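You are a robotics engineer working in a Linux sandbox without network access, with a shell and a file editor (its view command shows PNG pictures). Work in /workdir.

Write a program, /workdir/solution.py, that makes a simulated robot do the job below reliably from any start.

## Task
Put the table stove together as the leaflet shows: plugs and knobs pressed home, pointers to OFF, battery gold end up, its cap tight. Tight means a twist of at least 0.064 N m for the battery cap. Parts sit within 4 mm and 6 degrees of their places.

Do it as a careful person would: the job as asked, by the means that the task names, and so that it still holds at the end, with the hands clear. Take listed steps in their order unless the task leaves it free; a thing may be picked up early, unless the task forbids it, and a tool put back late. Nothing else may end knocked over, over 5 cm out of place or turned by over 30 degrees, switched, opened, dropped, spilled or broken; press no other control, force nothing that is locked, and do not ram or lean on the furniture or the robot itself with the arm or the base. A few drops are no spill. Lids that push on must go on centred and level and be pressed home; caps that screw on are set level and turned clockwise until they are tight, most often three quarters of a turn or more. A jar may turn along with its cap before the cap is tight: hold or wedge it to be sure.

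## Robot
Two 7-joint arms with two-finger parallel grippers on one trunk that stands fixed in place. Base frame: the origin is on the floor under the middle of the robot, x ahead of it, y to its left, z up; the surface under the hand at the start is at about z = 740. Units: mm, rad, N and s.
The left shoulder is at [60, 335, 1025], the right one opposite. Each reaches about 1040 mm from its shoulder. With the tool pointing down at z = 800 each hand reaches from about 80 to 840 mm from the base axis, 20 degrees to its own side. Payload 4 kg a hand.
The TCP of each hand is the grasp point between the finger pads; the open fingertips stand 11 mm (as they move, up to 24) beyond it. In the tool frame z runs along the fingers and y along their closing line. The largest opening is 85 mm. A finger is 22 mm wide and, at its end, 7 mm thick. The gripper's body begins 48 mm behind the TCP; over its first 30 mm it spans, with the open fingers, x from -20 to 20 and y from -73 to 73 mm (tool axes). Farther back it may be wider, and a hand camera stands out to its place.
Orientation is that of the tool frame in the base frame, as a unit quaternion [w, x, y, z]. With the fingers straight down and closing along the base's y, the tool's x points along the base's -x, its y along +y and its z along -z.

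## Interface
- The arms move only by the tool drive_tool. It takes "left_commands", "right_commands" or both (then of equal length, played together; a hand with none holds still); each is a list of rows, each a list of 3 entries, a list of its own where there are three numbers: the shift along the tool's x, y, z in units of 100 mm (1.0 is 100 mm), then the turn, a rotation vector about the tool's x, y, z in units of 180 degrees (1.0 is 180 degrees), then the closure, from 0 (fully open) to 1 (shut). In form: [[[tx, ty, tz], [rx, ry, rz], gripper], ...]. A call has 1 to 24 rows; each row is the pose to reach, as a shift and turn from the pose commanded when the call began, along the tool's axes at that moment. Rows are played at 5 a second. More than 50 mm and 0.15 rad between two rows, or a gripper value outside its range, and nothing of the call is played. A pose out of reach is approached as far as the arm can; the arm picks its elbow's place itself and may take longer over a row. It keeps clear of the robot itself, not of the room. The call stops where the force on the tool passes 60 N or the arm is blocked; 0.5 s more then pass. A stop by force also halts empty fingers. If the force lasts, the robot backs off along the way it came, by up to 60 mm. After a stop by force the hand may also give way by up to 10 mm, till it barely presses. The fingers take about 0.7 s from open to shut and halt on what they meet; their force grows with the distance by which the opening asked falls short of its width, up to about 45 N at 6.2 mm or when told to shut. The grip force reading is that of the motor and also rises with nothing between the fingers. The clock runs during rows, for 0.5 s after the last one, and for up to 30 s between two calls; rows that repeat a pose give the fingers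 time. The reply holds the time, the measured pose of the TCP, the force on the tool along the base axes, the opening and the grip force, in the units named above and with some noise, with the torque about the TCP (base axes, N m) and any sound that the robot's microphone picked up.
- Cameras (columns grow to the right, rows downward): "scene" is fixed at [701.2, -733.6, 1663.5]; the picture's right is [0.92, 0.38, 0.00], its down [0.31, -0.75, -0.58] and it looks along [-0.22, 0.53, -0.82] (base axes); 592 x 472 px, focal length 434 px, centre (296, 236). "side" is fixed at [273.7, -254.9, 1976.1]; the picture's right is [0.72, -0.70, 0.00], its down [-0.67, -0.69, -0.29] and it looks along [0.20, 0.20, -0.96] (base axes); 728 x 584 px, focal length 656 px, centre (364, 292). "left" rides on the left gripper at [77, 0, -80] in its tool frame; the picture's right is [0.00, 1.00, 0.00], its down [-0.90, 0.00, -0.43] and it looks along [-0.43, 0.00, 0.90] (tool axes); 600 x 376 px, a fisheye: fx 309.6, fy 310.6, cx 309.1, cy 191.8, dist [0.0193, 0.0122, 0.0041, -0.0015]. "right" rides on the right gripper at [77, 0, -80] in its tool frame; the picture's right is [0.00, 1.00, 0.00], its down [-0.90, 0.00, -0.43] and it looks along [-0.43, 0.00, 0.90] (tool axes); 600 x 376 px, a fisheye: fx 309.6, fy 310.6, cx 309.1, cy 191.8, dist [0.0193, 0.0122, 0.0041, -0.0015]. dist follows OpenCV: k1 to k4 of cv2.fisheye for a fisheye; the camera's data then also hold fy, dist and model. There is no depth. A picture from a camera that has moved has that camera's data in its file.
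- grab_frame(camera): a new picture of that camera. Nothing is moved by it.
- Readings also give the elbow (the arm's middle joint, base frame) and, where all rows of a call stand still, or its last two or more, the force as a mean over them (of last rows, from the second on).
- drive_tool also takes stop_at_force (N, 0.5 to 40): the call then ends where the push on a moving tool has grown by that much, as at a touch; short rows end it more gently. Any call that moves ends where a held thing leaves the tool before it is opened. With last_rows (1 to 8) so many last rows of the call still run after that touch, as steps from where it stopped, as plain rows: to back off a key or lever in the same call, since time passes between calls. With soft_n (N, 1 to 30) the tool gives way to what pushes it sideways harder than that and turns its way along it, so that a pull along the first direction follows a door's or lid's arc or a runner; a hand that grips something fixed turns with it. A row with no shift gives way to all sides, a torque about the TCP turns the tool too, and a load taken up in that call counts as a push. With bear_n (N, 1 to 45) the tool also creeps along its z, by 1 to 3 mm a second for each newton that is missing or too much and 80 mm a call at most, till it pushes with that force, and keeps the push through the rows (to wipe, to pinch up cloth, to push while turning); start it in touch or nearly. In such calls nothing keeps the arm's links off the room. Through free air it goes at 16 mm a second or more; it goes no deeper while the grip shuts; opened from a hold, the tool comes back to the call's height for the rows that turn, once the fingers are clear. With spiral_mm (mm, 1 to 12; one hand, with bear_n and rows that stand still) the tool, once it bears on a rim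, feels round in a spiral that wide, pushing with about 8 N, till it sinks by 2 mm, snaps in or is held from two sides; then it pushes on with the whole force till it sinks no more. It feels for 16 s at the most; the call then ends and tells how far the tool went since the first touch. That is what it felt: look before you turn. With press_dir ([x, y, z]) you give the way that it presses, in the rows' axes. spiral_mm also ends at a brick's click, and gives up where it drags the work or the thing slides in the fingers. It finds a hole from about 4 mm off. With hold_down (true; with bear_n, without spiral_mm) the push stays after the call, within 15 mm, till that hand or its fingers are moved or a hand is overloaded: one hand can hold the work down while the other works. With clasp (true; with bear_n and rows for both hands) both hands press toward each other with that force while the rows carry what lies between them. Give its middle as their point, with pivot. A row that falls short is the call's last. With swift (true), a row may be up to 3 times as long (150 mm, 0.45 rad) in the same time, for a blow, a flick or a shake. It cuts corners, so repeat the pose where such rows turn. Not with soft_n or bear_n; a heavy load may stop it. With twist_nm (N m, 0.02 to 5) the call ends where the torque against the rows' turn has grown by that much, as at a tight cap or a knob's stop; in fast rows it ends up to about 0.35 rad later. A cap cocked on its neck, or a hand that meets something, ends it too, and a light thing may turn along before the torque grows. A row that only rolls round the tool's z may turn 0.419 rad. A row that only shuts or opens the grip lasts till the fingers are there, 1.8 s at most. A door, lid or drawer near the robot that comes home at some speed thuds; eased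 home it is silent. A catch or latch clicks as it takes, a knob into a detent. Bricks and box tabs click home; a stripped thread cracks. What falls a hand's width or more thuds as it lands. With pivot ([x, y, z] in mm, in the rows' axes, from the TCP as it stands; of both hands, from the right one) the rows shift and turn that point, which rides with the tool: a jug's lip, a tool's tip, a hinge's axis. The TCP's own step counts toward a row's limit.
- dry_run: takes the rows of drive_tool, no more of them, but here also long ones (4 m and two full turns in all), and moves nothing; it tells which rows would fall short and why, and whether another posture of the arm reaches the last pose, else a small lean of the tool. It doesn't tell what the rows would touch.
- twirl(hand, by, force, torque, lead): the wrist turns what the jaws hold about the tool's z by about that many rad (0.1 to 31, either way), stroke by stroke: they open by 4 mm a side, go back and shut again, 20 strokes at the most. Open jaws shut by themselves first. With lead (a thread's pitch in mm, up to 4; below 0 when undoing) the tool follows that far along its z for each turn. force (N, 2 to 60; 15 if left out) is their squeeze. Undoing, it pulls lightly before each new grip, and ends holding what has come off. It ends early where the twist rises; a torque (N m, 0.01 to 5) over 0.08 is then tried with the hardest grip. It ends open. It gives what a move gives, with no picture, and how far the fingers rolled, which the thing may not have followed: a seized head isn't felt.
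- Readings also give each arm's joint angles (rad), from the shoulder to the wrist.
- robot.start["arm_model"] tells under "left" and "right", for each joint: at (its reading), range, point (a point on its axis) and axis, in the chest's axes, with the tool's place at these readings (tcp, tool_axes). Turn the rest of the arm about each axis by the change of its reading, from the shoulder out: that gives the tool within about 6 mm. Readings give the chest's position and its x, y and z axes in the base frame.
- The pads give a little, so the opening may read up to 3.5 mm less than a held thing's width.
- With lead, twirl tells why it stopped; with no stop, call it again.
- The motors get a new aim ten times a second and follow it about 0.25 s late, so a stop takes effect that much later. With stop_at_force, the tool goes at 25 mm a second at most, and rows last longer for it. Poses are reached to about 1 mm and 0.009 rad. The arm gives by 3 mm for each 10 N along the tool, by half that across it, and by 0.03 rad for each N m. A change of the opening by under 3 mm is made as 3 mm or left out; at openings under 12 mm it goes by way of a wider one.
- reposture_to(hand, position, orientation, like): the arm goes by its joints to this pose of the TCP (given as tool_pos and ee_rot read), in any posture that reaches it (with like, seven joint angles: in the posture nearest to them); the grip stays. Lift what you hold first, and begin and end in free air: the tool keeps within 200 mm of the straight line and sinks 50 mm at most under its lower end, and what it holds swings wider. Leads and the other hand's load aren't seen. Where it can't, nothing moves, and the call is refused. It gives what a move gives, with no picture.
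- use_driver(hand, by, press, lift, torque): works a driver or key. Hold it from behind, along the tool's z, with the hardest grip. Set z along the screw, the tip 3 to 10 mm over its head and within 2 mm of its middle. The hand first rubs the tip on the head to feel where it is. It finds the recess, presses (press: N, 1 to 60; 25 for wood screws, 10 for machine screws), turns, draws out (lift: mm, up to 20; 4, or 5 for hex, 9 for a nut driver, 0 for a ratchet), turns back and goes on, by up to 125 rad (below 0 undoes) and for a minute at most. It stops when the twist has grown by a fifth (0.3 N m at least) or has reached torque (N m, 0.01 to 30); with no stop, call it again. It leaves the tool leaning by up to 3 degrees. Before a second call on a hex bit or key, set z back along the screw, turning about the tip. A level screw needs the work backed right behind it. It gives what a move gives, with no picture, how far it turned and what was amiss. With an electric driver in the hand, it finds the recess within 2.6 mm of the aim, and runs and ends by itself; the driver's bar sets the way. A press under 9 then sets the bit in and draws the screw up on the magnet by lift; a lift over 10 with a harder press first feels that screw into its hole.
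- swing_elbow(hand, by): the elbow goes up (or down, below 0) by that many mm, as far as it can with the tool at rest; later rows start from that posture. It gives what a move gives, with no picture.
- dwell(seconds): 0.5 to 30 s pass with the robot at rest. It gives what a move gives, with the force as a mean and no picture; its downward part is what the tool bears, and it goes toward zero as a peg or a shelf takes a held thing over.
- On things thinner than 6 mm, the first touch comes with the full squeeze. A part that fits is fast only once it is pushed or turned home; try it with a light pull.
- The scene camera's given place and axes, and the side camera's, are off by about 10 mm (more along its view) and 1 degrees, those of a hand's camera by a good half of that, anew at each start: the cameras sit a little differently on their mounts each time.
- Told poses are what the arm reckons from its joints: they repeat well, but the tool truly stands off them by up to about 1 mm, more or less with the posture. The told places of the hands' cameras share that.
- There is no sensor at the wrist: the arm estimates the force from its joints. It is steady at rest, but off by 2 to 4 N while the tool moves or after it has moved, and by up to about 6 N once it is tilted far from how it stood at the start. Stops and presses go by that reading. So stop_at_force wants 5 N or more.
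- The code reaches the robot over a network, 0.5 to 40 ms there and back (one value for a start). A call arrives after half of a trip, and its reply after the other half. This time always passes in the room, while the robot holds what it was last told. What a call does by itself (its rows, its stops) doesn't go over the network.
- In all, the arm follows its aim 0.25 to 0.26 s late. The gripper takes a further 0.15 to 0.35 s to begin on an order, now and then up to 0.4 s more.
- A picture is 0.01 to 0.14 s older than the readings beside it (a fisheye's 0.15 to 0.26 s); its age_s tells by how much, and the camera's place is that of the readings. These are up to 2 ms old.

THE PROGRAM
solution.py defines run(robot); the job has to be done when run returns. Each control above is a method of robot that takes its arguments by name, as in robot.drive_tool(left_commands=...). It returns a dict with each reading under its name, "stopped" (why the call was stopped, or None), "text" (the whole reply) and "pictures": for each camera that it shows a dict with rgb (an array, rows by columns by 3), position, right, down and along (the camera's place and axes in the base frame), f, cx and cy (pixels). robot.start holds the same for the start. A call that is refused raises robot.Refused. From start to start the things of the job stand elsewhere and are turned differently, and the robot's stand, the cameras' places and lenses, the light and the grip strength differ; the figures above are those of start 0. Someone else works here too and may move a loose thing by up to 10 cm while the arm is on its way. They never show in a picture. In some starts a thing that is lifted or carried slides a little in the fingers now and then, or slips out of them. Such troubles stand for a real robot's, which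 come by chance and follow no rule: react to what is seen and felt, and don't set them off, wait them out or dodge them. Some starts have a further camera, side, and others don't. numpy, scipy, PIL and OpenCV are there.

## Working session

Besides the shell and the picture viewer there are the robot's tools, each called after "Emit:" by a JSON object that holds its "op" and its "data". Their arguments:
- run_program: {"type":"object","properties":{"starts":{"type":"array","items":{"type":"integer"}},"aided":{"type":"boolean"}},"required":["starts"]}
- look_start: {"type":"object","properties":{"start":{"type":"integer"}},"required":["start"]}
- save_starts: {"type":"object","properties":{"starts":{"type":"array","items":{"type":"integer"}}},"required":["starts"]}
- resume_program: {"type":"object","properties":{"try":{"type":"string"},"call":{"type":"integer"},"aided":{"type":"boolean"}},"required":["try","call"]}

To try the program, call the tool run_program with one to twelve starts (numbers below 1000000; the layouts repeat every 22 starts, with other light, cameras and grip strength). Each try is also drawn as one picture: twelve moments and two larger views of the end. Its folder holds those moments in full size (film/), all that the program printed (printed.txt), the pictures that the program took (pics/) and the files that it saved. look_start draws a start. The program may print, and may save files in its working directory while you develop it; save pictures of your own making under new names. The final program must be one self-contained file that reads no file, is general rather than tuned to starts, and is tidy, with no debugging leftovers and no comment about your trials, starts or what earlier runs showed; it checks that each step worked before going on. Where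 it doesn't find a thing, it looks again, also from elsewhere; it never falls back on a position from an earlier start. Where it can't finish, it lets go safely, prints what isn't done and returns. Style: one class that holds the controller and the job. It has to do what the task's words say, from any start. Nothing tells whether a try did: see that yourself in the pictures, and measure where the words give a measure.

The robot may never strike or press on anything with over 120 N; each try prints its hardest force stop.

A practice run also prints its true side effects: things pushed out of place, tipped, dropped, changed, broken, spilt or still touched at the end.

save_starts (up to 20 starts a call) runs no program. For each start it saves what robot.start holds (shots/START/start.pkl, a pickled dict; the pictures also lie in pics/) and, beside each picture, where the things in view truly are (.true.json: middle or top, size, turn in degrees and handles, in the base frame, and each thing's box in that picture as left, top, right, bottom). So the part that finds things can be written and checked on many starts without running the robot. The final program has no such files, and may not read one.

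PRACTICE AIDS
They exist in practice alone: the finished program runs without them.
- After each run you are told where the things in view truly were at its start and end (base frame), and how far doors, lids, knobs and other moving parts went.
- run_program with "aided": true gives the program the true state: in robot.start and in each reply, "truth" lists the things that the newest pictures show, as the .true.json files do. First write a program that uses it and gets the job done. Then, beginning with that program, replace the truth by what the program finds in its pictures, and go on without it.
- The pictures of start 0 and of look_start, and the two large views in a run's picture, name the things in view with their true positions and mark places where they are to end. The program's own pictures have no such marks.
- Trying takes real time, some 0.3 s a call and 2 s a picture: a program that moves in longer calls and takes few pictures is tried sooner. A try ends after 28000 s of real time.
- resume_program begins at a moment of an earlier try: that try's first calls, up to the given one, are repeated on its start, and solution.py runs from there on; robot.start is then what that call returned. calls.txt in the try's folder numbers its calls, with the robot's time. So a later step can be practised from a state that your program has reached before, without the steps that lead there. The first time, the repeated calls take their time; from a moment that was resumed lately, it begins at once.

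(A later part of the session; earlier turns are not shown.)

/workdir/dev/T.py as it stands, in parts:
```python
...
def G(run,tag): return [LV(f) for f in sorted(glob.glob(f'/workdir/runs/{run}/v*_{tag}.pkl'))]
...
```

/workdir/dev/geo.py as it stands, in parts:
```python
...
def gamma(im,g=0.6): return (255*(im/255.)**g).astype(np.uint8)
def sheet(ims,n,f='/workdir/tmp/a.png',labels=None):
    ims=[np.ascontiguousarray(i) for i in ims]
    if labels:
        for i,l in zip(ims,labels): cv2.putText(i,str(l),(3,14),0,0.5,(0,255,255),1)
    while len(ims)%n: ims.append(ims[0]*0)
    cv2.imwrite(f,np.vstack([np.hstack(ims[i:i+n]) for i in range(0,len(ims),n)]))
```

Emit:
{"op": "run_program", "data": {"starts": [3,7,12,13,14,15,16,18,19,20,21,22], "aided": true}}

```text
start 3: the program ran to its end; ended at 925 s after 460 calls; force stops 0; side effects: none; picture: runs/019_start3/film.png
truly, at the start (base frame, mm): table stove middle [556.0, 102.0, 789.0], turned -90.0 degrees; burner throat middle [732.0, -123.0, 754.0], turned -127.0 degrees; drip tray middle [400.0, 480.0, 746.0], turned 75.0 degrees; big burner head middle [756.0, 246.0, 751.0], turned -10.0 degrees; big burner cap middle [876.0, 398.0, 746.0], turned 48.0 degrees; round pan rest middle [606.0, 564.0, 772.0], turned 98.0 degrees; chrome knob ring middle [350.0, 197.0, 743.0], turned -67.0 degrees; burner throat middle [738.0, 113.0, 754.0], turned 43.0 degrees; drip tray middle [400.0, -376.0, 746.0], turned -91.0 degrees; small burner head middle [837.0, -172.0, 751.0], turned 69.0 degrees; small burner cap middle [404.0, -194.0, 746.0], turned -110.0 degrees; round pan rest middle [607.0, -298.0, 772.0], turned -79.0 degrees; chrome knob ring middle [320.0, -240.0, 743.0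], turned 2.0 degrees; simmer cap middle [831.0, 235.0, 749.0], turned 116.0 degrees; ignition battery middle [296.0, 58.0, 765.0], turned 7.0 degrees; spark plug middle [366.0, 112.0, 770.0], turned -103.0 degrees
truly, at the end (base frame, mm): table stove middle [556.0, 102.0, 789.0], turned -90.0 degrees; burner throat middle [586.0, -6.0, 816.0], turned -112.0 degrees; drip tray middle [588.0, 235.0, 808.0], turned 47.0 degrees; big burner head middle [587.0, 235.0, 831.0], turned -26.0 degrees; big burner cap middle [587.0, 235.0, 843.0], turned 33.0 degrees; round pan rest middle [587.0, 234.0, 834.0], turned 180.0 degrees; chrome knob ring middle [459.0, 160.0, 805.0], turned -67.0 degrees; burner throat middle [586.0, 235.0, 816.0], turned 42.0 degrees; drip tray middle [585.0, -8.0, 808.0], turned -36.0 degrees; small burner head middle [586.0, -6.0, 831.0], turned 84.0 degrees; small burner cap middle [586.0, -7.0, 843.0], turned -95.0 degrees; round pan rest middle [586.0, -4.0, 834.0], turned 0.0 degrees; chrome knob ring middle [458.0, 70.0, 805.0], turned 31.0 degrees; simmer cap middle [588.0, 235.0, 850.0], turned 100.0 degrees; ignition battery middle [461.0, -65.0, 809.0], turned 0.0 degrees; stove knob middle [458.0, 160.0, 823.0], turned -90.0 degrees
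Mishap: the left hand was stopped: stopped in row 5 (left hand): the held thing left the tool; the commanded pose is now the measured one.
Mishap: the left hand was stopped: stopped in row 5 (left hand): the held thing left the tool; the commanded pose is now the measured one.
The stove is put together.

start 7: the program ran to its end; ended at 1207 s after 574 calls; force stops 0; side effects: none; picture: runs/019_start7/film.png
truly, at the start (base frame, mm): table stove middle [540.0, -12.0, 789.0], turned -90.0 degrees; burner throat middle [834.0, -21.0, 754.0], turned 24.0 degrees; drip tray middle [388.0, 436.0, 746.0], turned -178.0 degrees; big burner head middle [747.0, 128.0, 751.0], turned -89.0 degrees; big burner cap middle [740.0, 244.0, 746.0], turned -9.0 degrees; round pan rest middle [612.0, 424.0, 772.0], turned 14.0 degrees; chrome knob ring middle [357.0, 286.0, 743.0], turned -98.0 degrees; burner throat middle [737.0, -45.0, 754.0], turned 153.0 degrees; drip tray middle [386.0, -485.0, 746.0], turned -117.0 degrees; small burner head middle [728.0, -227.0, 751.0], turned -93.0 degrees; small burner cap middle [732.0, 33.0, 746.0], turned 79.0 degrees; round pan rest middle [777.0, -419.0, 772.0], turned -124.0 degrees; chrome knob ring middle [436.0, -321.0, 743.0], turned -117.0 degrees; simmer cap middle [804.0, -255.0, 749.0], turned 179.0 degrees; ignition battery middle [515.0, 288.0, 765.0], turned -148.0 degrees; spark plug middle [333.0, 65.0, 770.0], turned -66.0 degrees
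truly, at the end (base frame, mm): table stove middle [540.0, -12.0, 789.0], turned -90.0 degrees; burner throat middle [570.0, 121.0, 816.0], turned 59.0 degrees; drip tray middle [570.0, 121.0, 808.0], turned 140.0 degrees; big burner head middle [570.0, 120.0, 831.0], turned -90.0 degrees; big burner cap middle [570.0, 120.0, 843.0], turned -7.0 degrees; round pan rest middle [570.0, 119.0, 834.0], turned -1.0 degrees; chrome knob ring middle [443.0, 45.0, 805.0], turned -107.0 degrees; burner throat middle [570.0, -119.0, 816.0], turned 138.0 degrees; drip tray middle [571.0, -120.0, 808.0], turned -75.0 degrees; small burner head middle [571.0, -119.0, 831.0], turned -77.0 degrees; small burner cap middle [572.0, -119.0, 843.0], turned 48.0 degrees; round pan rest middle [568.0, -118.0, 834.0], turned -90.0 degrees; chrome knob ring middle [441.0, -44.0, 805.0], turned -87.0 degrees; simmer cap middle [571.0, 121.0, 850.0], turned -137.0 degrees; ignition battery middle [444.0, -179.0, 809.0], turned 156.0 degrees; spark plug middle [612.0, -120.0, 809.0], turned -155.0 degrees
Mishap: the right hand was stopped: stopped in row 5 (right hand): the held thing left the tool; the commanded pose is now the measured one.
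Mishap: the knob did not go onto its seat.
Mishap: the knob did not go onto its seat.
Mishap: the knob did not go onto its seat.
The stove is put together.

start 12: the program ran to its end; ended at 844 s after 443 calls; force stops 0; side effects: none; picture: runs/019_start12/film.png
truly, at the start (base frame, mm): table stove middle [490.0, 38.0, 789.0], turned -90.0 degrees; burner throat middle [537.0, 337.0, 754.0], turned -101.0 degrees; drip tray middle [366.0, 430.0, 746.0], turned -94.0 degrees; big burner head middle [698.0, 186.0, 751.0], turned -91.0 degrees; big burner cap middle [758.0, 399.0, 746.0], turned -134.0 degrees; round pan rest middle [563.0, 524.0, 772.0], turned -77.0 degrees; chrome knob ring middle [309.0, 199.0, 743.0], turned -72.0 degrees; burner throat middle [767.0, -217.0, 754.0], turned -164.0 degrees; drip tray middle [368.0, -422.0, 746.0], turned -33.0 degrees; small burner head middle [670.0, -101.0, 751.0], turned -75.0 degrees; small burner cap middle [669.0, -210.0, 746.0], turned -11.0 degrees; round pan rest middle [710.0, -377.0, 772.0], turned 28.0 degrees; chrome knob ring middle [310.0, -89.0, 743.0], turned 176.0 degrees; simmer cap middle [654.0, 259.0, 749.0], turned -121.0 degrees; ignition battery middle [255.0, -60.0, 765.0], turned 62.0 degrees; spark plug middle [276.0, 82.0, 770.0], turned -88.0 degrees
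truly, at the end (base frame, mm): table stove middle [490.0, 38.0, 789.0], turned -90.0 degrees; burner throat middle [520.0, 171.0, 816.0], turned -159.0 degrees; drip tray middle [519.0, 171.0, 808.0], turned 163.0 degrees; big burner head middle [520.0, 171.0, 831.0], turned -91.0 degrees; big burner cap middle [520.0, 171.0, 843.0], turned -149.0 degrees; round pan rest middle [520.0, 171.0, 834.0], turned 180.0 degrees; chrome knob ring middle [392.0, 96.0, 805.0], turned -36.0 degrees; burner throat middle [520.0, -69.0, 816.0], turned -149.0 degrees; drip tray middle [521.0, -69.0, 808.0], turned 11.0 degrees; small burner head middle [520.0, -69.0, 831.0], turned -65.0 degrees; small burner cap middle [520.0, -69.0, 843.0], turned 4.0 degrees; round pan rest middle [521.0, -69.0, 834.0], turned 90.0 degrees; chrome knob ring middle [391.0, 6.0, 805.0], turned -154.0 degrees; simmer cap middle [520.0, 171.0, 850.0], turned -136.0 degrees; ignition battery middle [395.0, -130.0, 809.0], turned 67.0 degrees; spark plug middle [562.0, -70.0, 809.0], turned -161.0 degrees
Mishap: row 1 steps farther than a row can; nothing moved.
The stove is put together.

start 13: the program ran to its end; ended at 947 s after 476 calls; force stops 0; side effects: none; picture: runs/019_start13/film.png
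truly, at the start (base frame, mm): table stove middle [490.0, 37.0, 789.0], turned -90.0 degrees; burner throat middle [700.0, 107.0, 754.0], turned -99.0 degrees; drip tray middle [301.0, 440.0, 746.0], turned -169.0 degrees; big burner head middle [687.0, 271.0, 751.0], turned 179.0 degrees; big burner cap middle [788.0, 381.0, 746.0], turned 136.0 degrees; round pan rest middle [526.0, 393.0, 772.0], turned -83.0 degrees; chrome knob ring middle [316.0, 194.0, 743.0], turned -19.0 degrees; burner throat middle [678.0, 33.0, 754.0], turned -87.0 degrees; drip tray middle [449.0, -397.0, 746.0], turned 164.0 degrees; small burner head middle [687.0, -75.0, 751.0], turned -118.0 degrees; small burner cap middle [711.0, -235.0, 746.0], turned -97.0 degrees; round pan rest middle [711.0, -397.0, 772.0], turned -105.0 degrees; chrome knob ring middle [305.0, -121.0, 743.0], turned -47.0 degrees; simmer cap middle [800.0, 272.0, 749.0], turned -15.0 degrees; ignition battery middle [264.0, 192.0, 765.0], turned 92.0 degrees; spark plug middle [309.0, 123.0, 770.0], turned -95.0 degrees
truly, at the end (base frame, mm): table stove middle [490.0, 37.0, 789.0], turned -90.0 degrees; burner throat middle [520.0, 169.0, 816.0], turned -99.0 degrees; drip tray middle [520.0, 170.0, 808.0], turned 174.0 degrees; big burner head middle [521.0, 170.0, 831.0], turned 164.0 degrees; big burner cap middle [521.0, 170.0, 843.0], turned 121.0 degrees; round pan rest middle [522.0, 170.0, 834.0], turned -180.0 degrees; chrome knob ring middle [391.0, 95.0, 805.0], turned 26.0 degrees; burner throat middle [520.0, -71.0, 816.0], turned -102.0 degrees; drip tray middle [521.0, -71.0, 808.0], turned -169.0 degrees; small burner head middle [521.0, -71.0, 831.0], turned -103.0 degrees; small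 burner cap middle [521.0, -71.0, 843.0], turned -82.0 degrees; round pan rest middle [521.0, -71.0, 834.0], turned -90.0 degrees; chrome knob ring middle [392.0, 4.0, 805.0], turned -31.0 degrees; simmer cap middle [521.0, 169.0, 850.0], turned -30.0 degrees; ignition battery middle [394.0, -130.0, 809.0], turned -156.0 degrees; spark plug middle [563.0, -70.0, 809.0], turned -25.0 degrees
Mishap: the knob did not go onto its seat.
Mishap: the right hand was stopped: stopped in row 10 (right hand): the held thing left the tool; the commanded pose is now the measured one.
The stove is put together.

start 14: the program ran to its end; ended at 838 s after 428 calls; force stops 0; side effects: none; picture: runs/019_start14/film.png
truly, at the start (base frame, mm): table stove middle [534.0, 26.0, 789.0], turned -88.0 degrees; burner throat middle [757.0, 194.0, 754.0], turned 113.0 degrees; drip tray middle [371.0, 425.0, 746.0], turned -157.0 degrees; big burner head middle [737.0, 86.0, 751.0], turned 76.0 degrees; big burner cap middle [666.0, 346.0, 746.0], turned 33.0 degrees; round pan rest middle [621.0, 562.0, 772.0], turned 44.0 degrees; chrome knob ring middle [344.0, 223.0, 743.0], turned 2.0 degrees; burner throat middle [727.0, -46.0, 754.0], turned -79.0 degrees; drip tray middle [434.0, -343.0, 746.0], turned -86.0 degrees; small burner head middle [755.0, -118.0, 751.0], turned -20.0 degrees; small burner cap middle [753.0, -205.0, 746.0], turned -97.0 degrees; round pan rest middle [649.0, -371.0, 772.0], turned -160.0 degrees; chrome knob ring middle [328.0, -124.0, 743.0], turned 61.0 degrees; simmer cap middle [819.0, -253.0, 749.0], turned -13.0 degrees; ignition battery middle [298.0, 175.0, 765.0], turned -108.0 degrees; spark plug middle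 [355.0, 79.0, 770.0], turned -92.0 degrees
truly, at the end (base frame, mm): table stove middle [534.0, 26.0, 789.0], turned -88.0 degrees; burner throat middle [559.0, 160.0, 816.0], turned 113.0 degrees; drip tray middle [559.0, 158.0, 808.0], turned 169.0 degrees; big burner head middle [559.0, 161.0, 831.0], turned 76.0 degrees; big burner cap middle [559.0, 161.0, 843.0], turned -11.0 degrees; round pan rest middle [560.0, 160.0, 834.0], turned 2.0 degrees; chrome knob ring middle [434.0, 81.0, 805.0], turned 32.0 degrees; burner throat middle [567.0, -80.0, 816.0], turned -35.0 degrees; drip tray middle [567.0, -80.0, 808.0], turned -71.0 degrees; small burner head middle [567.0, -80.0, 831.0], turned -5.0 degrees; small burner cap middle [567.0, -80.0, 843.0], turned -82.0 degrees; round pan rest middle [567.0, -80.0, 834.0], turned -88.0 degrees; chrome knob ring middle [436.0, -9.0, 805.0], turned 61.0 degrees; simmer cap middle [559.0, 161.0, 850.0], turned 62.0 degrees; ignition battery middle [444.0, -144.0, 809.0], turned -129.0 degrees; spark plug middle [610.0, -79.0, 809.0], turned -140.0 degrees
The stove is put together.

start 15: the program ran to its end; ended at 819 s after 427 calls; force stops 0; side effects: none; picture: runs/019_start15/film.png
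truly, at the start (base frame, mm): table stove middle [540.0, -13.0, 789.0], turned -90.0 degrees; burner throat middle [759.0, 150.0, 754.0], turned -88.0 degrees; drip tray middle [415.0, 451.0, 746.0], turned -99.0 degrees; big burner head middle [791.0, 65.0, 751.0], turned -65.0 degrees; big burner cap middle [818.0, 328.0, 746.0], turned -41.0 degrees; round pan rest middle [627.0, 379.0, 772.0], turned -98.0 degrees; chrome knob ring middle [329.0, 115.0, 743.0], turned -97.0 degrees; burner throat middle [814.0, -82.0, 754.0], turned 17.0 degrees; drip tray middle [389.0, -408.0, 746.0], turned -96.0 degrees; small burner head middle [733.0, -167.0, 751.0], turned -88.0 degrees; small burner cap middle [773.0, -259.0, 746.0], turned -94.0 degrees; round pan rest middle [631.0, -388.0, 772.0], turned 178.0 degrees; chrome knob ring middle [345.0, -125.0, 743.0], turned -120.0 degrees; simmer cap middle [800.0, -27.0, 749.0], turned 87.0 degrees; ignition battery middle [382.0, 210.0, 765.0], turned -156.0 degrees; spark plug middle [357.0, 45.0, 770.0], turned -97.0 degrees
truly, at the end (base frame, mm): table stove middle [540.0, -12.0, 789.0], turned -90.0 degrees; burner throat middle [570.0, 120.0, 816.0], turned -88.0 degrees; drip tray middle [570.0, 121.0, 808.0], turned -146.0 degrees; big burner head middle [571.0, 120.0, 831.0], turned -65.0 degrees; big burner cap middle [572.0, 120.0, 843.0], turned -56.0 degrees; round pan rest middle [571.0, 121.0, 834.0], turned -180.0 degrees; chrome knob ring middle [441.0, 45.0, 805.0], turned -113.0 degrees; burner throat middle [570.0, -119.0, 816.0], turned -13.0 degrees; drip tray middle [569.0, -120.0, 808.0], turned -65.0 degrees; small burner head middle [570.0, -120.0, 831.0], turned -88.0 degrees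; small burner cap middle [571.0, -119.0, 843.0], turned -80.0 degrees; round pan rest middle [571.0, -119.0, 834.0], turned -90.0 degrees; chrome knob ring middle [442.0, -44.0, 805.0], turned -120.0 degrees; simmer cap middle [572.0, 120.0, 850.0], turned 115.0 degrees; ignition battery middle [445.0, -180.0, 809.0], turned 137.0 degrees; spark plug middle [612.0, -120.0, 809.0], turned -111.0 degrees
The stove is put together.

start 16: the program ran to its end; ended at 817 s after 431 calls; force stops 0; side effects: none; picture: runs/019_start16/film.png
truly, at the start (base frame, mm): table stove middle [502.0, -26.0, 789.0], turned -89.0 degrees; burner throat middle [716.0, 52.0, 754.0], turned -144.0 degrees; drip tray middle [424.0, 374.0, 746.0], turned 178.0 degrees; big burner head middle [727.0, 146.0, 751.0], turned -84.0 degrees; big burner cap middle [700.0, 261.0, 746.0], turned -90.0 degrees; round pan rest middle [646.0, 425.0, 772.0], turned 112.0 degrees; chrome knob ring middle [309.0, 127.0, 743.0], turned -117.0 degrees; burner throat middle [753.0, -367.0, 754.0], turned -2.0 degrees; drip tray middle [336.0, -412.0, 746.0], turned -92.0 degrees; small burner head middle [699.0, -26.0, 751.0], turned 162.0 degrees; small burner cap middle [695.0, -287.0, 746.0], turned -35.0 degrees; round pan rest middle [547.0, -384.0, 772.0], turned 89.0 degrees; chrome knob ring middle [308.0, -116.0, 743.0], turned -108.0 degrees; simmer cap middle [818.0, 243.0, 749.0], turned -45.0 degrees; ignition battery middle [320.0, 25.0, 765.0], turned -103.0 degrees; spark plug middle [268.0, 57.0, 770.0], turned -90.0 degrees
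truly, at the end (base frame, mm): table stove middle [502.0, -26.0, 789.0], turned -89.0 degrees; burner throat middle [529.0, 107.0, 816.0], turned -129.0 degrees; drip tray middle [529.0, 107.0, 808.0], turned 147.0 degrees; big burner head middle [528.0, 106.0, 831.0], turned -68.0 degrees; big burner cap middle [528.0, 106.0, 843.0], turned -119.0 degrees; round pan rest middle [529.0, 107.0, 834.0], turned 91.0 degrees; chrome knob ring middle [403.0, 29.0, 805.0], turned -101.0 degrees; burner throat middle [535.0, -133.0, 816.0], turned 27.0 degrees; drip tray middle [536.0, -133.0, 808.0], turned -79.0 degrees; small burner head middle [535.0, -133.0, 831.0], turned 162.0 degrees; small burner cap middle [535.0, -133.0, 843.0], turned -6.0 degrees; round pan rest middle [536.0, -134.0, 834.0], turned -179.0 degrees; chrome knob ring middle [405.0, -61.0, 805.0], turned -108.0 degrees; simmer cap middle [528.0, 106.0, 850.0], turned -74.0 degrees; ignition battery middle [411.0, -196.0, 809.0], turned -154.0 degrees; spark plug middle [577.0, -132.0, 809.0], turned -155.0 degrees
The stove is put together.

start 18: the program ran to its end; ended at 805 s after 429 calls; force stops 0; side effects: none; picture: runs/019_start18/film.png
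truly, at the start (base frame, mm): table stove middle [490.0, 87.0, 789.0], turned -90.0 degrees; burner throat middle [600.0, 393.0, 754.0], turned 51.0 degrees; drip tray middle [338.0, 506.0, 746.0], turned -139.0 degrees; big burner head middle [734.0, 264.0, 751.0], turned 90.0 degrees; big burner cap middle [709.0, 357.0, 746.0], turned -108.0 degrees; round pan rest middle [586.0, 572.0, 772.0], turned -115.0 degrees; chrome knob ring middle [271.0, 324.0, 743.0], turned -159.0 degrees; burner throat middle [746.0, -24.0, 754.0], turned -178.0 degrees; drip tray middle [398.0, -292.0, 746.0], turned 175.0 degrees; small burner head middle [664.0, -49.0, 751.0], turned -91.0 degrees; small burner cap middle [710.0, -143.0, 746.0], turned 100.0 degrees; round pan rest middle [645.0, -340.0, 772.0], turned 156.0 degrees; chrome knob ring middle [266.0, -3.0, 743.0], turned 113.0 degrees; simmer cap middle [670.0, 31.0, 749.0], turned 60.0 degrees; ignition battery middle [305.0, -64.0, 765.0], turned 130.0 degrees; spark plug middle [295.0, 140.0, 770.0], turned -90.0 degrees
truly, at the end (base frame, mm): table stove middle [490.0, 88.0, 789.0], turned -90.0 degrees; burner throat middle [520.0, 220.0, 816.0], turned 36.0 degrees; drip tray middle [519.0, 221.0, 808.0], turned 178.0 degrees; big burner head middle [520.0, 221.0, 831.0], turned 89.0 degrees; big burner cap middle [521.0, 221.0, 843.0], turned -123.0 degrees; round pan rest middle [521.0, 221.0, 834.0], turned -180.0 degrees; chrome knob ring middle [393.0, 145.0, 805.0], turned 169.0 degrees; burner throat middle [520.0, -19.0, 816.0], turned -177.0 degrees; drip tray middle [521.0, -19.0, 808.0], turned -170.0 degrees; small burner head middle [521.0, -19.0, 831.0], turned -61.0 degrees; small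 burner cap middle [522.0, -19.0, 843.0], turned 114.0 degrees; round pan rest middle [522.0, -20.0, 834.0], turned 180.0 degrees; chrome knob ring middle [392.0, 55.0, 805.0], turned 83.0 degrees; simmer cap middle [521.0, 221.0, 850.0], turned 59.0 degrees; ignition battery middle [395.0, -80.0, 809.0], turned 108.0 degrees; stove knob middle [392.0, 145.0, 823.0], turned -90.0 degrees
The stove is put together.

start 19: the program ran to its end; ended at 847 s after 439 calls; force stops 0; side effects: none; picture: runs/019_start19/film.png
truly, at the start (base frame, mm): table stove middle [540.0, 37.0, 789.0], turned -90.0 degrees; burner throat middle [713.0, 74.0, 754.0], turned 158.0 degrees; drip tray middle [470.0, 481.0, 746.0], turned 108.0 degrees; big burner head middle [744.0, 163.0, 751.0], turned -11.0 degrees; big burner cap middle [785.0, 340.0, 746.0], turned -55.0 degrees; round pan rest middle [706.0, 515.0, 772.0], turned -24.0 degrees; chrome knob ring middle [345.0, 245.0, 743.0], turned -152.0 degrees; burner throat middle [735.0, -15.0, 754.0], turned 139.0 degrees; drip tray middle [346.0, -342.0, 746.0], turned 0.0 degrees; small burner head middle [752.0, -220.0, 751.0], turned -128.0 degrees; small burner cap middle [479.0, -279.0, 746.0], turned 95.0 degrees; round pan rest middle [555.0, -476.0, 772.0], turned -28.0 degrees; chrome knob ring middle [366.0, -29.0, 743.0], turned 171.0 degrees; simmer cap middle [746.0, -133.0, 749.0], turned -53.0 degrees; ignition battery middle [313.0, -227.0, 765.0], turned -57.0 degrees; spark plug middle [346.0, 146.0, 770.0], turned -74.0 degrees
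truly, at the end (base frame, mm): table stove middle [540.0, 37.0, 789.0], turned -90.0 degrees; burner throat middle [570.0, 170.0, 816.0], turned 144.0 degrees; drip tray middle [570.0, 171.0, 808.0], turned 61.0 degrees; big burner head middle [571.0, 171.0, 831.0], turned -10.0 degrees; big burner cap middle [570.0, 171.0, 843.0], turned -71.0 degrees; round pan rest middle [572.0, 171.0, 834.0], turned -90.0 degrees; chrome knob ring middle [442.0, 95.0, 805.0], turned -167.0 degrees; burner throat middle [571.0, -70.0, 816.0], turned 123.0 degrees; drip tray middle [570.0, -70.0, 808.0], turned 57.0 degrees; small burner head middle [571.0, -70.0, 831.0], turned -114.0 degrees; small burner cap middle [571.0, -71.0, 843.0], turned 125.0 degrees; round pan rest middle [571.0, -70.0, 834.0], turned 0.0 degrees; chrome knob ring middle [442.0, 5.0, 805.0], turned -145.0 degrees; simmer cap middle [570.0, 171.0, 850.0], turned -23.0 degrees; ignition battery middle [446.0, -130.0, 809.0], turned -50.0 degrees; stove knob middle [442.0, 95.0, 823.0], turned -90.0 degrees
The stove is put together.

start 20: the program ran to its end; ended at 827 s after 492 calls; force stops 0; side effects: stove inner is still touched; picture: runs/019_start20/film.png
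truly, at the start (base frame, mm): table stove middle [482.0, 35.0, 789.0], turned -90.0 degrees; burner throat middle [671.0, 86.0, 754.0], turned 119.0 degrees; drip tray middle [345.0, 480.0, 746.0], turned 41.0 degrees; big burner head middle [676.0, 209.0, 751.0], turned -105.0 degrees; big burner cap middle [712.0, 335.0, 746.0], turned -6.0 degrees; round pan rest middle [563.0, 513.0, 772.0], turned -176.0 degrees; chrome knob ring middle [295.0, 199.0, 743.0], turned 122.0 degrees; burner throat middle [777.0, -220.0, 754.0], turned 111.0 degrees; drip tray middle [355.0, -372.0, 746.0], turned -128.0 degrees; small burner head middle [663.0, -2.0, 751.0], turned -77.0 degrees; small burner cap middle [773.0, -131.0, 746.0], turned -161.0 degrees; round pan rest middle [591.0, -377.0, 772.0], turned 29.0 degrees; chrome knob ring middle [282.0, -83.0, 743.0], turned -80.0 degrees; simmer cap middle [768.0, 150.0, 749.0], turned -144.0 degrees; ignition battery middle [248.0, 91.0, 765.0], turned 89.0 degrees; spark plug middle [294.0, 87.0, 770.0], turned -91.0 degrees
truly, at the end (base frame, mm): table stove middle [482.0, 35.0, 789.0], turned -90.0 degrees; burner throat middle [511.0, 168.0, 816.0], turned 120.0 degrees; drip tray middle [511.0, 168.0, 808.0], turned -7.0 degrees; big burner head middle [511.0, 168.0, 831.0], turned -100.0 degrees; big burner cap middle [511.0, 168.0, 843.0], turned -21.0 degrees; round pan rest middle [563.0, 513.0, 772.0], turned -176.0 degrees; chrome knob ring middle [295.0, 199.0, 743.0], turned 122.0 degrees; drip tray middle [514.0, -72.0, 808.0], turned -81.0 degrees; small burner head middle [514.0, -72.0, 831.0], turned -106.0 degrees; small burner cap middle [513.0, -72.0, 843.0], turned -38.0 degrees; round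 pan rest middle [591.0, -377.0, 772.0], turned 29.0 degrees; chrome knob ring middle [282.0, -83.0, 743.0], turned -80.0 degrees; simmer cap middle [330.0, 582.0, 1045.0], turned 148.0 degrees; ignition battery middle [248.0, 91.0, 765.0], turned 89.0 degrees; spark plug middle [555.0, -72.0, 809.0], turned -156.0 degrees; stove knob middle [378.0, 328.0, 754.0], turned 30.0 degrees
Mishap: the right hand was stopped: stopped in row 10 (right hand): the held thing left the tool; the commanded pose is now the measured one.
Mishap: the left hand was stopped: stopped in row 10 (left hand): the held thing left the tool; the commanded pose is now the measured one.
Mishap: the simmer cap could not be made out.
Mishap: the jaws shut to 11.6 mm on the simmer cap.
Mishap: the jaws shut to 11.9 mm on the simmer cap.
Mishap: the simmer cap could not be made out.
Mishap: the jaws shut to 11.9 mm on the simmer cap.
Mishap: the jaws shut to 11.6 mm on the simmer cap.
Stopped, since the simmer cap could not be mounted. Not done: simmer cap, pan rest, pan rest, chrome ring, chrome ring, knob, knob, battery, battery cap.

start 21: the program ran to its end; ended at 823 s after 430 calls; force stops 0; side effects: none; picture: runs/019_start21/film.png
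truly, at the start (base frame, mm): table stove middle [490.0, 38.0, 789.0], turned -90.0 degrees; burner throat middle [680.0, -80.0, 754.0], turned -36.0 degrees; drip tray middle [328.0, 484.0, 746.0], turned -101.0 degrees; big burner head middle [717.0, 220.0, 751.0], turned -45.0 degrees; big burner cap middle [779.0, 403.0, 746.0], turned -162.0 degrees; round pan rest middle [561.0, 408.0, 772.0], turned -99.0 degrees; chrome knob ring middle [307.0, 312.0, 743.0], turned 88.0 degrees; burner throat middle [742.0, 4.0, 754.0], turned -169.0 degrees; drip tray middle [338.0, -333.0, 746.0], turned -94.0 degrees; small burner head middle [699.0, -174.0, 751.0], turned -140.0 degrees; small burner cap middle [802.0, -266.0, 746.0], turned 174.0 degrees; round pan rest middle [533.0, -352.0, 772.0], turned -87.0 degrees; chrome knob ring middle [297.0, -119.0, 743.0], turned 109.0 degrees; simmer cap middle [684.0, 14.0, 749.0], turned -17.0 degrees; ignition battery middle [327.0, 104.0, 765.0], turned -100.0 degrees; spark plug middle [279.0, 85.0, 770.0], turned -96.0 degrees
truly, at the end (base frame, mm): table stove middle [490.0, 38.0, 789.0], turned -90.0 degrees; burner throat middle [521.0, -70.0, 816.0], turned -21.0 degrees; drip tray middle [521.0, 171.0, 808.0], turned -131.0 degrees; big burner head middle [521.0, 170.0, 831.0], turned -46.0 degrees; big burner cap middle [521.0, 170.0, 843.0], turned -178.0 degrees; round pan rest middle [522.0, 170.0, 834.0], turned -180.0 degrees; chrome knob ring middle [392.0, 95.0, 805.0], turned 58.0 degrees; burner throat middle [521.0, 170.0, 816.0], turned -123.0 degrees; drip tray middle [521.0, -70.0, 808.0], turned -80.0 degrees; small burner head middle [521.0, -69.0, 831.0], turned -125.0 degrees;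 small burner cap middle [522.0, -70.0, 843.0], turned -155.0 degrees; round pan rest middle [522.0, -71.0, 834.0], turned 0.0 degrees; chrome knob ring middle [393.0, 5.0, 805.0], turned 109.0 degrees; simmer cap middle [521.0, 170.0, 850.0], turned 27.0 degrees; ignition battery middle [394.0, -130.0, 809.0], turned -134.0 degrees; stove knob middle [392.0, 95.0, 823.0], turned -90.0 degrees
The stove is put together.

start 22: the program ran to its end; ended at 842 s after 439 calls; force stops 0; side effects: none; picture: runs/019_start22/film.png
truly, at the start (base frame, mm): table stove middle [496.0, 60.0, 789.0], turned -90.0 degrees; burner throat middle [694.0, 85.0, 754.0], turned 167.0 degrees; drip tray middle [355.0, 509.0, 746.0], turned -14.0 degrees; big burner head middle [733.0, 400.0, 751.0], turned -159.0 degrees; big burner cap middle [715.0, 248.0, 746.0], turned -19.0 degrees; round pan rest middle [553.0, 423.0, 772.0], turned -87.0 degrees; chrome knob ring middle [251.0, 77.0, 743.0], turned -102.0 degrees; burner throat middle [683.0, -137.0, 754.0], turned -136.0 degrees; drip tray middle [360.0, -325.0, 746.0], turned 96.0 degrees; small burner head middle [694.0, -49.0, 751.0], turned -35.0 degrees; small burner cap middle [742.0, -255.0, 746.0], turned -8.0 degrees; round pan rest middle [602.0, -426.0, 772.0], turned 149.0 degrees; chrome knob ring middle [286.0, -91.0, 743.0], turned 96.0 degrees; simmer cap middle [685.0, 144.0, 749.0], turned -131.0 degrees; ignition battery middle [323.0, 205.0, 765.0], turned -131.0 degrees; spark plug middle [317.0, 86.0, 770.0], turned -89.0 degrees
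truly, at the end (base frame, mm): table stove middle [496.0, 60.0, 789.0], turned -90.0 degrees; burner throat middle [526.0, 193.0, 816.0], turned -163.0 degrees; drip tray middle [527.0, 191.0, 808.0], turned -77.0 degrees; big burner head middle [526.0, 193.0, 831.0], turned -174.0 degrees; big burner cap middle [525.0, 193.0, 843.0], turned -35.0 degrees; round pan rest middle [526.0, 193.0, 834.0], turned 0.0 degrees; chrome knob ring middle [398.0, 117.0, 805.0], turned -75.0 degrees; burner throat middle [527.0, -48.0, 816.0], turned -121.0 degrees; drip tray middle [527.0, -47.0, 808.0], turned 108.0 degrees; small burner head middle [527.0, -48.0, 831.0], turned -35.0 degrees; small burner cap middle [527.0, -48.0, 843.0], turned 22.0 degrees; round pan rest middle [527.0, -48.0, 834.0], turned 180.0 degrees; chrome knob ring middle [399.0, 27.0, 805.0], turned 95.0 degrees; simmer cap middle [525.0, 193.0, 850.0], turned -128.0 degrees; ignition battery middle [401.0, -108.0, 809.0], turned -160.0 degrees; spark plug middle [569.0, -47.0, 809.0], turned -158.0 degrees
Mishap: the left hand was stopped: stopped in row 6 (left hand): the held thing left the tool; the commanded pose is now the measured one.
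The stove is put together.
```

```bash
cd /workdir; python dev/sumlog.py runs/019_start* | sed "s/('the \(left\|right\) hand was stopped[^S]*SEARCH/ SEARCH/g; s/stopped in //g" | cut -c1-700; grep -h -B3 'STOP.*left the tool' runs/019*/log.txt | grep ' \. ' | cut -c1-110
```

```text
== runs/019_start12
  53 throat      ap(-0.2,-0.2).95 ap(1.7,-2.2).03 SEARCH ap(0.4,-0.6).97 ap(-0.1,-0.2).95 L0 ai(-0.0,-0.4).88 he(0.4,-0.1).82 in(-0.2,0.1).68
 235 drip tray   ap(-0.4,0.2).87 ap(-0.3,0.5).82 L0 !! take drip tray Refused('row 1 steps farther than a row can; nothing moved') ap(-0.2,0.3).82 ap(0.4,-0.5).48 L0 ai(-0.8,0.2).46 he(-1.9,0.8).54 in(-0.9,0.4).71
== runs/019_start13
 542 knob        ap(-0.5,0.6).95 ap(0.0,-0.2).79 R0.20 ai(-0.2,0.1).85 he(0.7,0.1).85 SPIRAL ai(-0.3,0.0).84 he(2.5,-0.3).76 SPIRAL ai(-0.5,-1.7).93 he(-1.5,-0.2).67 SPIRAL !! seat knob ('the knob did not go onto its seat') ap(-0.3,0.9).93 ap(-0.1,0.0).89 R-0.2 <thud> [row 10 (right hand): the held thing le] !! aim knob  SEARCH ap(0.4,-0.7).92 ap(0.0,0.0).91 L-0.1 ai(1.8,-0.1).95 he(-0.2,0.1).88 <snap> in(-0.0,0.4).76
 722 knob        ap(-0.8,-0.8).90 ap(0.0,0.0).04 SEARCH ap(-0.4,-0.6).90 ap(0.1,-0.1).88 L-0.2 ai(-1.6,0.3).73 he(-0.0,0.0).87 <snap> in(0.6,0.2).72
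== runs/019_start14
  92 throat      ap(0.1,-0.5).89 ap(0.0,-0.3).85 R0.20 ai(0.9,-0.8).69 he(0.6,0.6).72 SPIRAL in(-0.6,0.3).53
 230 drip tray   ap(-0.9,0.6).84 ap(-0.1,-0.4).56 L0 ai(-0.2,0.8).73 he(-1.6,5.8).45 in(-0.8,-2.5).44
== runs/019_start15
== runs/019_start16
 552 knob        ap(-0.6,-0.6).82 ap(0.2,0.1).83 L0 ai(0.7,-1.2).84 he(0.3,-0.0).87 SPIRAL <snap> in(-0.8,0.1).67
== runs/019_start18
 122 spark plug  ap(-0.9,0.1).92 ap(-0.0,-0.5).76 R0 ai(-0.2,-0.1).76 he(2.6,-0.4).54 <snap> in(0.3,-0.1).70
== runs/019_start19
 251 drip tray   ap(-0.4,0.3).84 ap(4.6,5.8).08 SEARCH ap(-0.4,-0.8).86 ap(0.1,0.2).57 R0 ai(-0.5,-1.0).56 he(-4.1,-1.9).46 in(0.3,-0.7).60
== runs/019_start20
 364 small cap   ap(0.1,-0.2).89 ap(-0.5,-0.0).81 R0.20 [row 10 (right hand): the held thing le] !! aim small cap  SEARCH ap(-0.3,0.0).93 ap(-0.1,0.1).92 R0.40 ai(0.5,-0.8).90 he(-0.2,0.1).63 in(0.2,-0.6).92
 475 simmer cap  ap(0.4,0.1).87 ap(0.1,-0.3).86 L0.20 <thud> [row 10 (left hand): the held thing lef] !! aim simmer cap  SEARCH ap(3.8,-1.2).46 ap(3.8,-3.1).45 SEARCH ap(-0.6,0.7).46 ap(4.0,-2.8).50 SEARCH ap(-1.1,0.8).49 ap(3.9,-2.7).44 SEARCH ap(-0.7,0.8).45 SEARCH ap(-1.3,0.9).45 SEARCH ap(-1.1,1.1).43 !! approach simmer cap ('the simmer cap could not be made out') SEARCH ap(2.8,0.7).43 SEARCH ap(-0.7,1.1).46 ap(-1.2,0.0).44 L0 !! take simmer cap ('the jaws shut to 11.6 mm on the simmer cap') ap(1.6,2.1).41 SEARCH ap(0.6,-0.2).48 ap(2.6,0.0).37 L0 !! take simmer cap ('the jaws shut to 11.9 mm on the simmer cap') ap(-2.0,-1.3).43 SEARCH ap(0.1,0.8).40 SEARCH ap(-0.4,1.3).43 SEARCH ap(-0.5,
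== runs/019_start21
 555 knob        ap(-0.2,0.9).88 ap(1.6,-1.3).01 SEARCH ap(-0.0,-0.2).86 ap(0.0,0.2).85 L0 ai(-0.9,0.0).89 he(-0.4,-0.1).86 <snap> in(0.3,0.1).74
== runs/019_start22
 428 pan rest    ap(-0.7,0.8).80 ap(0.2,-0.4).70 L0 <thud> [row 6 (left hand): the held thing left] !! aim pan rest  SEARCH ap(0.3,-0.3).81 ap(-0.4,-0.2).67 L0 ai(-0.7,1.9).81 he(0.2,0.2).56 in(0.4,1.7).58
 568 knob        ap(-0.9,0.2).90 ap(-0.4,-0.2).88 L0 ai(-1.3,1.1).83 he(-0.9,-0.0).88 SPIRAL <snap> in(0.5,-0.3).76
== runs/019_start3
 216 drip tray   ap(-0.8,-0.2).82 ap(-0.0,-0.1).53 L0 [row 5 (left hand): the held thing left] !! take drip tray  SEARCH ap(0.6,-0.3).87 ap(-0.3,-0.5).57 L0 ai(-0.1,1.3).72 he(-1.7,2.4).42 in(0.6,0.0).46
 265 drip tray   ap(-0.1,0.1).82 ap(-0.0,0.4).58 R0 ai(0.4,-2.3).76 he(0.2,-3.4).26 SPIRAL ai(-0.5,0.5).76 he(-0.8,-1.8).29 SPIRAL in(-2.6,1.8).55
 500 pan rest    ap(-1.3,0.9).71 ap(0.0,0.0).62 L0 [row 5 (left hand): the held thing left] !! take pan rest  SEARCH ap(0.7,-0.3).68 ap(-0.1,-0.3).62 L0 ai(0.1,1.6).75 he(-0.2,-0.8).46 in(0.2,0.7).61
 552 pan rest    ap(0.4,-0.2).77 ap(-0.2,0.1).64 R0 ai(0.7,-0.7).79 he(-0.1,-0.1).52 SPIRAL in(0.8,2.2).61
 705 knob        ap(-0.6,0.6).88 ap(0.3,-0.1).85 L0 ai(-0.5,-0.1).81 he(-0.5,-0.0).82 SPIRAL <snap> in(1.1,0.2).79
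== runs/019_start7
  53 throat      ap(-0.2,-0.7).81 ap(0.1,-0.2).90 R0.50 ai(-0.1,-0.6).80 he(-2.5,0.1).33 SPIRAL ai(-0.2,-0.2).85 he(0.7,0.6).78 in(-0.1,0.2).69
 139 spark plug  ap(-1.1,-0.5).96 ap(-1.9,4.2).71 SEARCH ap(0.1,-0.5).96 ap(-1.7,4.2).70 SEARCH ap(0.5,-1.1).95 ap(-1.9,4.2).70 SEARCH ap(0.1,-0.5).96 ap(-2.0,4.1).71 SEARCH ap(0.4,-0.9).95 ap(-0.4,0.3).74 R0 ai(0.1,-0.4).86 he(0.2,0.0).57 <snap> in(0.3,0.2).76
 314 drip tray   ap(0.6,0.1).85 ap(0.1,-0.5).65 R0 ai(0.1,-1.6).62 he(-2.3,0.0).39 SPIRAL in(-0.5,-2.8).61
 391 small head  ap(-0.3,-0.6).81 ap(0.4,0.1).85 R0.10 [row 5 (right hand): the held thing lef] !! take small head  SEARCH ap(-0.0,-0.3).81 ap(0.3,-0.3).84 R0.10 ai(-0.2,-0.9).61 he(0.3,-0.0).53 in(0.6,0.4).81
 442 big cap     ap(-0.5,0.8).94 ap(5.1,7.3).08 SEARCH ap(-0.5,-0.3).92 ap(0.6,-0.0).72 L0 ai(-0.8,0.5).80 he(1.0,-0.6).68 in(0.1,0.2).87
 578 pan rest    ap(0.2,-0.3).79 ap(0.1,-0.1).69 R0.10 ai(1.4,-0.5).86 he(0.5,0.2).56 SPIRAL in(-1.8,0.7).63
 689 knob        ap(-0.8,0.1).84 ap(-0.1,-0.1).85 L0 ai(-1.0,-0.5).88 he(1.5,-0.1).67 SPIRAL ai(-0.1,0.2).90 he(3.4,0.7).61 SPIRAL ai(1.1,0.3).73 he(2.2,0.1).66 SPIRAL !! seat knob ('the knob did not go onto its seat') ap(-0.2,-0.5).83 ap(-0.1,0.1).87 L0 ai(0.3,0.4).82 he(0.0,0.1).87 SPIRAL ai(-0.0,-0.6).84 he(-2.1,0.2).68 SPIRAL ai(-0.3,0.7).73 he(-2.3,0.2).70 SPIRAL !! seat knob ('the knob did not go onto its seat') ap(-0.1,1.1).82 ap(-0.1,-0.4).83 L0 ai(-0.7,-0.6).79 he(2.4,-0.1).62 SPIRAL ai(0.2,-0.4).82 he(2.8,-0.1).68 SPIRAL ai(0.5,0.4).91 he(4.8,0.6).64 SPIRAL !! seat knob ('the knob did not go onto its seat') ap(0.2,-1.3).84 ap(-0.3,0.2).88 L0 ai(0.4,0.2).92 he(0.3,0.1).88 <snap> in(
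 664.5     . r 5  [286.8, 278.6, 802.7] F [0.1, 1.4, -2.6] w 12.0 q7 -1.11  
 666.9     . r 24  [315.4, 240.6, 920.7] F [-1.3, 0.6, -0.3] w 0.0 q7 -0.525 STOP stopped in row 10 (right han
 383.1     . r 5  [771.3, -135.0, 791.0] F [1.8, 0.1, -2.6] w 51.6 q7 0.62  
 385.6     . r 15  [559.7, -111.1, 892.1] F [0.8, -1.4, -1.8] w 6.7 q7 0.333 STOP stopped in row 10 (right han
 494.3     . l 5  [765.1, 151.4, 799.3] F [1.2, 0.9, -2.1] w 27.5 q7 0.086  
 496.6     . l 15  [574.8, 170.6, 898.9] F [2.7, -0.6, -1.2] w 0.0 q7 0.054 STOP stopped in row 10 (left hand)
 442.7     . l 5  [518.9, 385.9, 837.2] F [1.2, 1.2, -3.6] w 6.0 q7 -0.681  
 444.3     . l 20  [516.3, 367.5, 945.7] F [0.8, 1.2, -0.4] w 0.0 q7 -0.579 STOP stopped in row 6 (left hand):
 227.8     . l 4 {'stop_at_force': 8} [343.0, 534.7, 768.1] F [0.5, -0.3, 0.2] w 14.0 q7 0.904  
 229.2     . l 2  [343.0, 534.7, 768.2] F [0.5, -0.6, 0.1] w 3.5 q7 0.906  
 230.8     . l 5  [343.4, 535.5, 792.2] F [1.2, -0.2, -0.2] w 0.0 q7 0.833 STOP stopped in row 5 (left hand): 
 511.5     . l 5 {'stop_at_force': 8} [575.3, 524.1, 812.3] F [0.1, 0.5, 0.4] w 23.4 q7 -0.408  
 513.0     . l 2  [575.3, 524.0, 813.7] F [-0.2, -0.5, 1.0] w 5.9 q7 -0.408  
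 514.3     . l 5  [575.4, 524.9, 837.8] F [0.5, 0.0, -0.5] w 0.0 q7 -0.414 STOP stopped in row 5 (left hand): 
 406.2     . r 5 {'stop_at_force': 8} [727.1, -228.3, 770.2] F [-1.3, 0.0, 2.0] w 68.9 q7 0.033  
 408.0     . r 2  [727.1, -228.2, 770.4] F [-1.4, -0.3, 2.5] w 53.6 q7 0.033  
 409.6     . r 5  [726.9, -227.8, 794.4] F [-0.8, 0.0, -1.7] w 38.8 q7 0.037 STOP stopped in row 5 (right hand
```

```bash
cd /workdir
awk '$1>=689 && $1<=1010' runs/019_start7/log.txt | grep -A1 '< aim\|< approach\|stop_at_force.: 6\|spiral' | grep '< aim\|< approach\|: 6}\|spiral' | sed 's/stopped in row//; s/the force on the tool changed by as much as was asked//; s/{.stop_at_force.: 6}//; s/{.bear_n.*4}/SP/; s/ q7 [^ ]*//; s/the left tool went since the first touch//' | cut -c1-210 | head -38
```

```text
 698.5 < approach knob ({knob [454.8  301.   740.     4.52] 0.91 False} {left (0 0.00) [ 0.   0.  38.7] 4.52 0.00 0.12})
 707.9 < aim knob ([440.69  45.6  847.6 ] [0. 0. 0.])
 711.6     . l 11  [442.1, 46.0, 858.0] F [1.8, 1.2, -0.5] w 12.1 STOP  5 (left hand):  
 729.0     . l 3 SP [442.7, 47.0, 853.7] F [-6.0, -9.3, 9.4] w 12.1  : [0.9, 1.1, 0.1]
 731.1 < aim knob ([438.5   45.84 847.6 ] [0. 0. 0.])
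 734.2     . l 11  [438.9, 45.5, 865.0] F [0.3, 1.1, 0.5] w 12.1 STOP  3 (left hand):  
 739.8     . l 3 SP [442.3, 46.4, 854.0] F [0.3, 1.7, 0.7] w 12.1 STOP  3 (left hand): it sank and bears again, or is held from two sides : [3.4, 0.7, -10.8]
 741.9 < aim knob ([440.87  46.14 847.6 ] [0. 0. 0.])
 746.2     . l 11  [441.7, 46.2, 854.0] F [1.0, 0.8, 1.3] w 12.1 STOP  8 (left hand):  
 754.1     . l 3 SP [441.7, 47.1, 854.2] F [0.8, 0.2, 0.9] w 12.1 STOP  3 (left hand): it sank and bears again, or is held from two sides : [-0.5, 1.2, 0.4]
 763.4     . l 15  [454.5, 301.2, 783.4] F [-1.1, 0.9, 1.5] w 12.1 STOP  13 (left hand):  
 779.2 < approach knob ({knob [454.62 300.52 740.     4.51] 0.91 False} {left (0 0.00) [ 0.   0.  38.7] 7.65 3.14 0.60})
 793.6 < aim knob ([442.86  46.56 847.7 ] [3.14 0.   0.  ])
 797.7     . l 11  [442.4, 46.2, 854.7] F [0.6, 0.9, 0.5] w 12.1 STOP  7 (left hand):  
 814.8     . l 3 SP [443.1, 46.6, 854.6] F [-0.3, -0.3, 6.6] w 12.1  : [0.6, 0.6, 0.0]
 817.0 < aim knob ([444.47  45.97 847.7 ] [3.14 0.   0.  ])
 820.3     . l 11  [443.2, 46.1, 862.3] F [-2.3, 1.9, -0.5] w 12.1 STOP  3 (left hand):  
 830.4     . l 3 SP [442.6, 47.0, 854.9] F [-0.8, 0.2, 1.3] w 12.1 STOP  3 (left hand): it sank and bears again, or is held from two sides : [-0.9, 1.0, 0.4]
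 832.5 < aim knob ([444.32  46.67 847.7 ] [3.14 0.   0.  ])
 836.6     . l 11  [443.5, 46.5, 854.6] F [0.4, 0.8, 1.1] w 12.1 STOP  7 (left hand):  
 844.1     . l 3 SP [442.1, 46.1, 854.7] F [1.0, 0.8, 0.8] w 12.1 STOP  3 (left hand): it sank and bears again, or is held from two sides : [-1.4, -0.2, 0.4]
 857.5     . l 15  [454.7, 300.8, 784.0] F [-0.8, 0.8, 2.0] w 12.1 STOP  13 (left hand):  
 873.4 < approach knob ({knob [454.56 301.65 740.     4.49] 0.91 False} {left (0 0.00) [ 0.   0.  38.7] 4.49 0.00 2.12})
 883.0 < aim knob ([439.94  46.05 847.6 ] [0. 0. 0.])
 886.6     . l 11  [441.7, 46.0, 859.4] F [1.8, 0.1, -0.4] w 12.1 STOP  4 (left hand):  
 894.9     . l 3 SP [442.7, 46.4, 855.0] F [-0.8, 1.3, 0.4] w 12.1 STOP  3 (left hand): it sank and bears again, or is held from two sides : [1.3, 0.4, 0.4]
 897.1 < aim knob ([439.77  45.68 847.6 ] [0. 0. 0.])
 900.6     . l 11  [441.1, 46.3, 861.5] F [3.3, 0.9, -0.7] w 12.1 STOP  4 (left hand):  
 918.1     . l 3 SP [442.4, 47.0, 854.5] F [-11.1, -8.5, 10.2] w 12.1  : [1.3, 1.0, 0.0]
 920.3 < aim knob ([438.08  46.1  847.6 ] [0. 0. 0.])
 923.4     . l 11  [437.5, 45.3, 866.0] F [0.0, 1.5, 0.6] w 12.1 STOP  3 (left hand):  
 929.0     . l 3 SP [441.8, 47.2, 855.0] F [1.2, 1.1, 1.1] w 12.1 STOP  3 (left hand): it sank and bears again, or is held from two sides : [3.8, 1.6, -10.9]
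 938.2     . l 15  [454.6, 301.6, 784.4] F [-0.9, 1.6, 0.2] w 12.1 STOP  13 (left hand):  
 954.2 < approach knob ({knob [454.74 300.3  740.     4.49] 0.91 False} {left (0 0.00) [ 0.   0.  38.7] 7.63 3.14 2.60})
 968.5 < aim knob ([443.02  46.32 847.3 ] [3.14 0.   0.  ])
 973.2     . l 11  [442.9, 46.4, 848.8] F [0.7, 1.9, 1.8] w 12.1 STOP  10 (left hand):  
 979.9     . l 10  [443.0, 46.7, 862.8] F [2.0, 2.4, 2.1] w 0.0 STOP  8 (left hand):  
1000.2 < approach knob ({knob [ 338.95 -204.94  740.      4.48] 0.83 False} {left (0 0.00) [ 0.   0.  38.7] 4.48 0.00 0.50})
```

```bash
cd /workdir/dev; cat > t9.py <<'E'
from T import *
ims=[]
for v in G('019_start7','aim-knob')[:10]+G('019_start13','aim-knob')[:2]:
    im=gamma(v.rgb[...,::-1].copy(),.7)[70:330,230:390]; ims.append(cv2.resize(im,None,fx=1.7,fy=1.7,interpolation=cv2.INTER_CUBIC))
sheet(ims,6)
E
python t9.py
```

```text
(no output)
```

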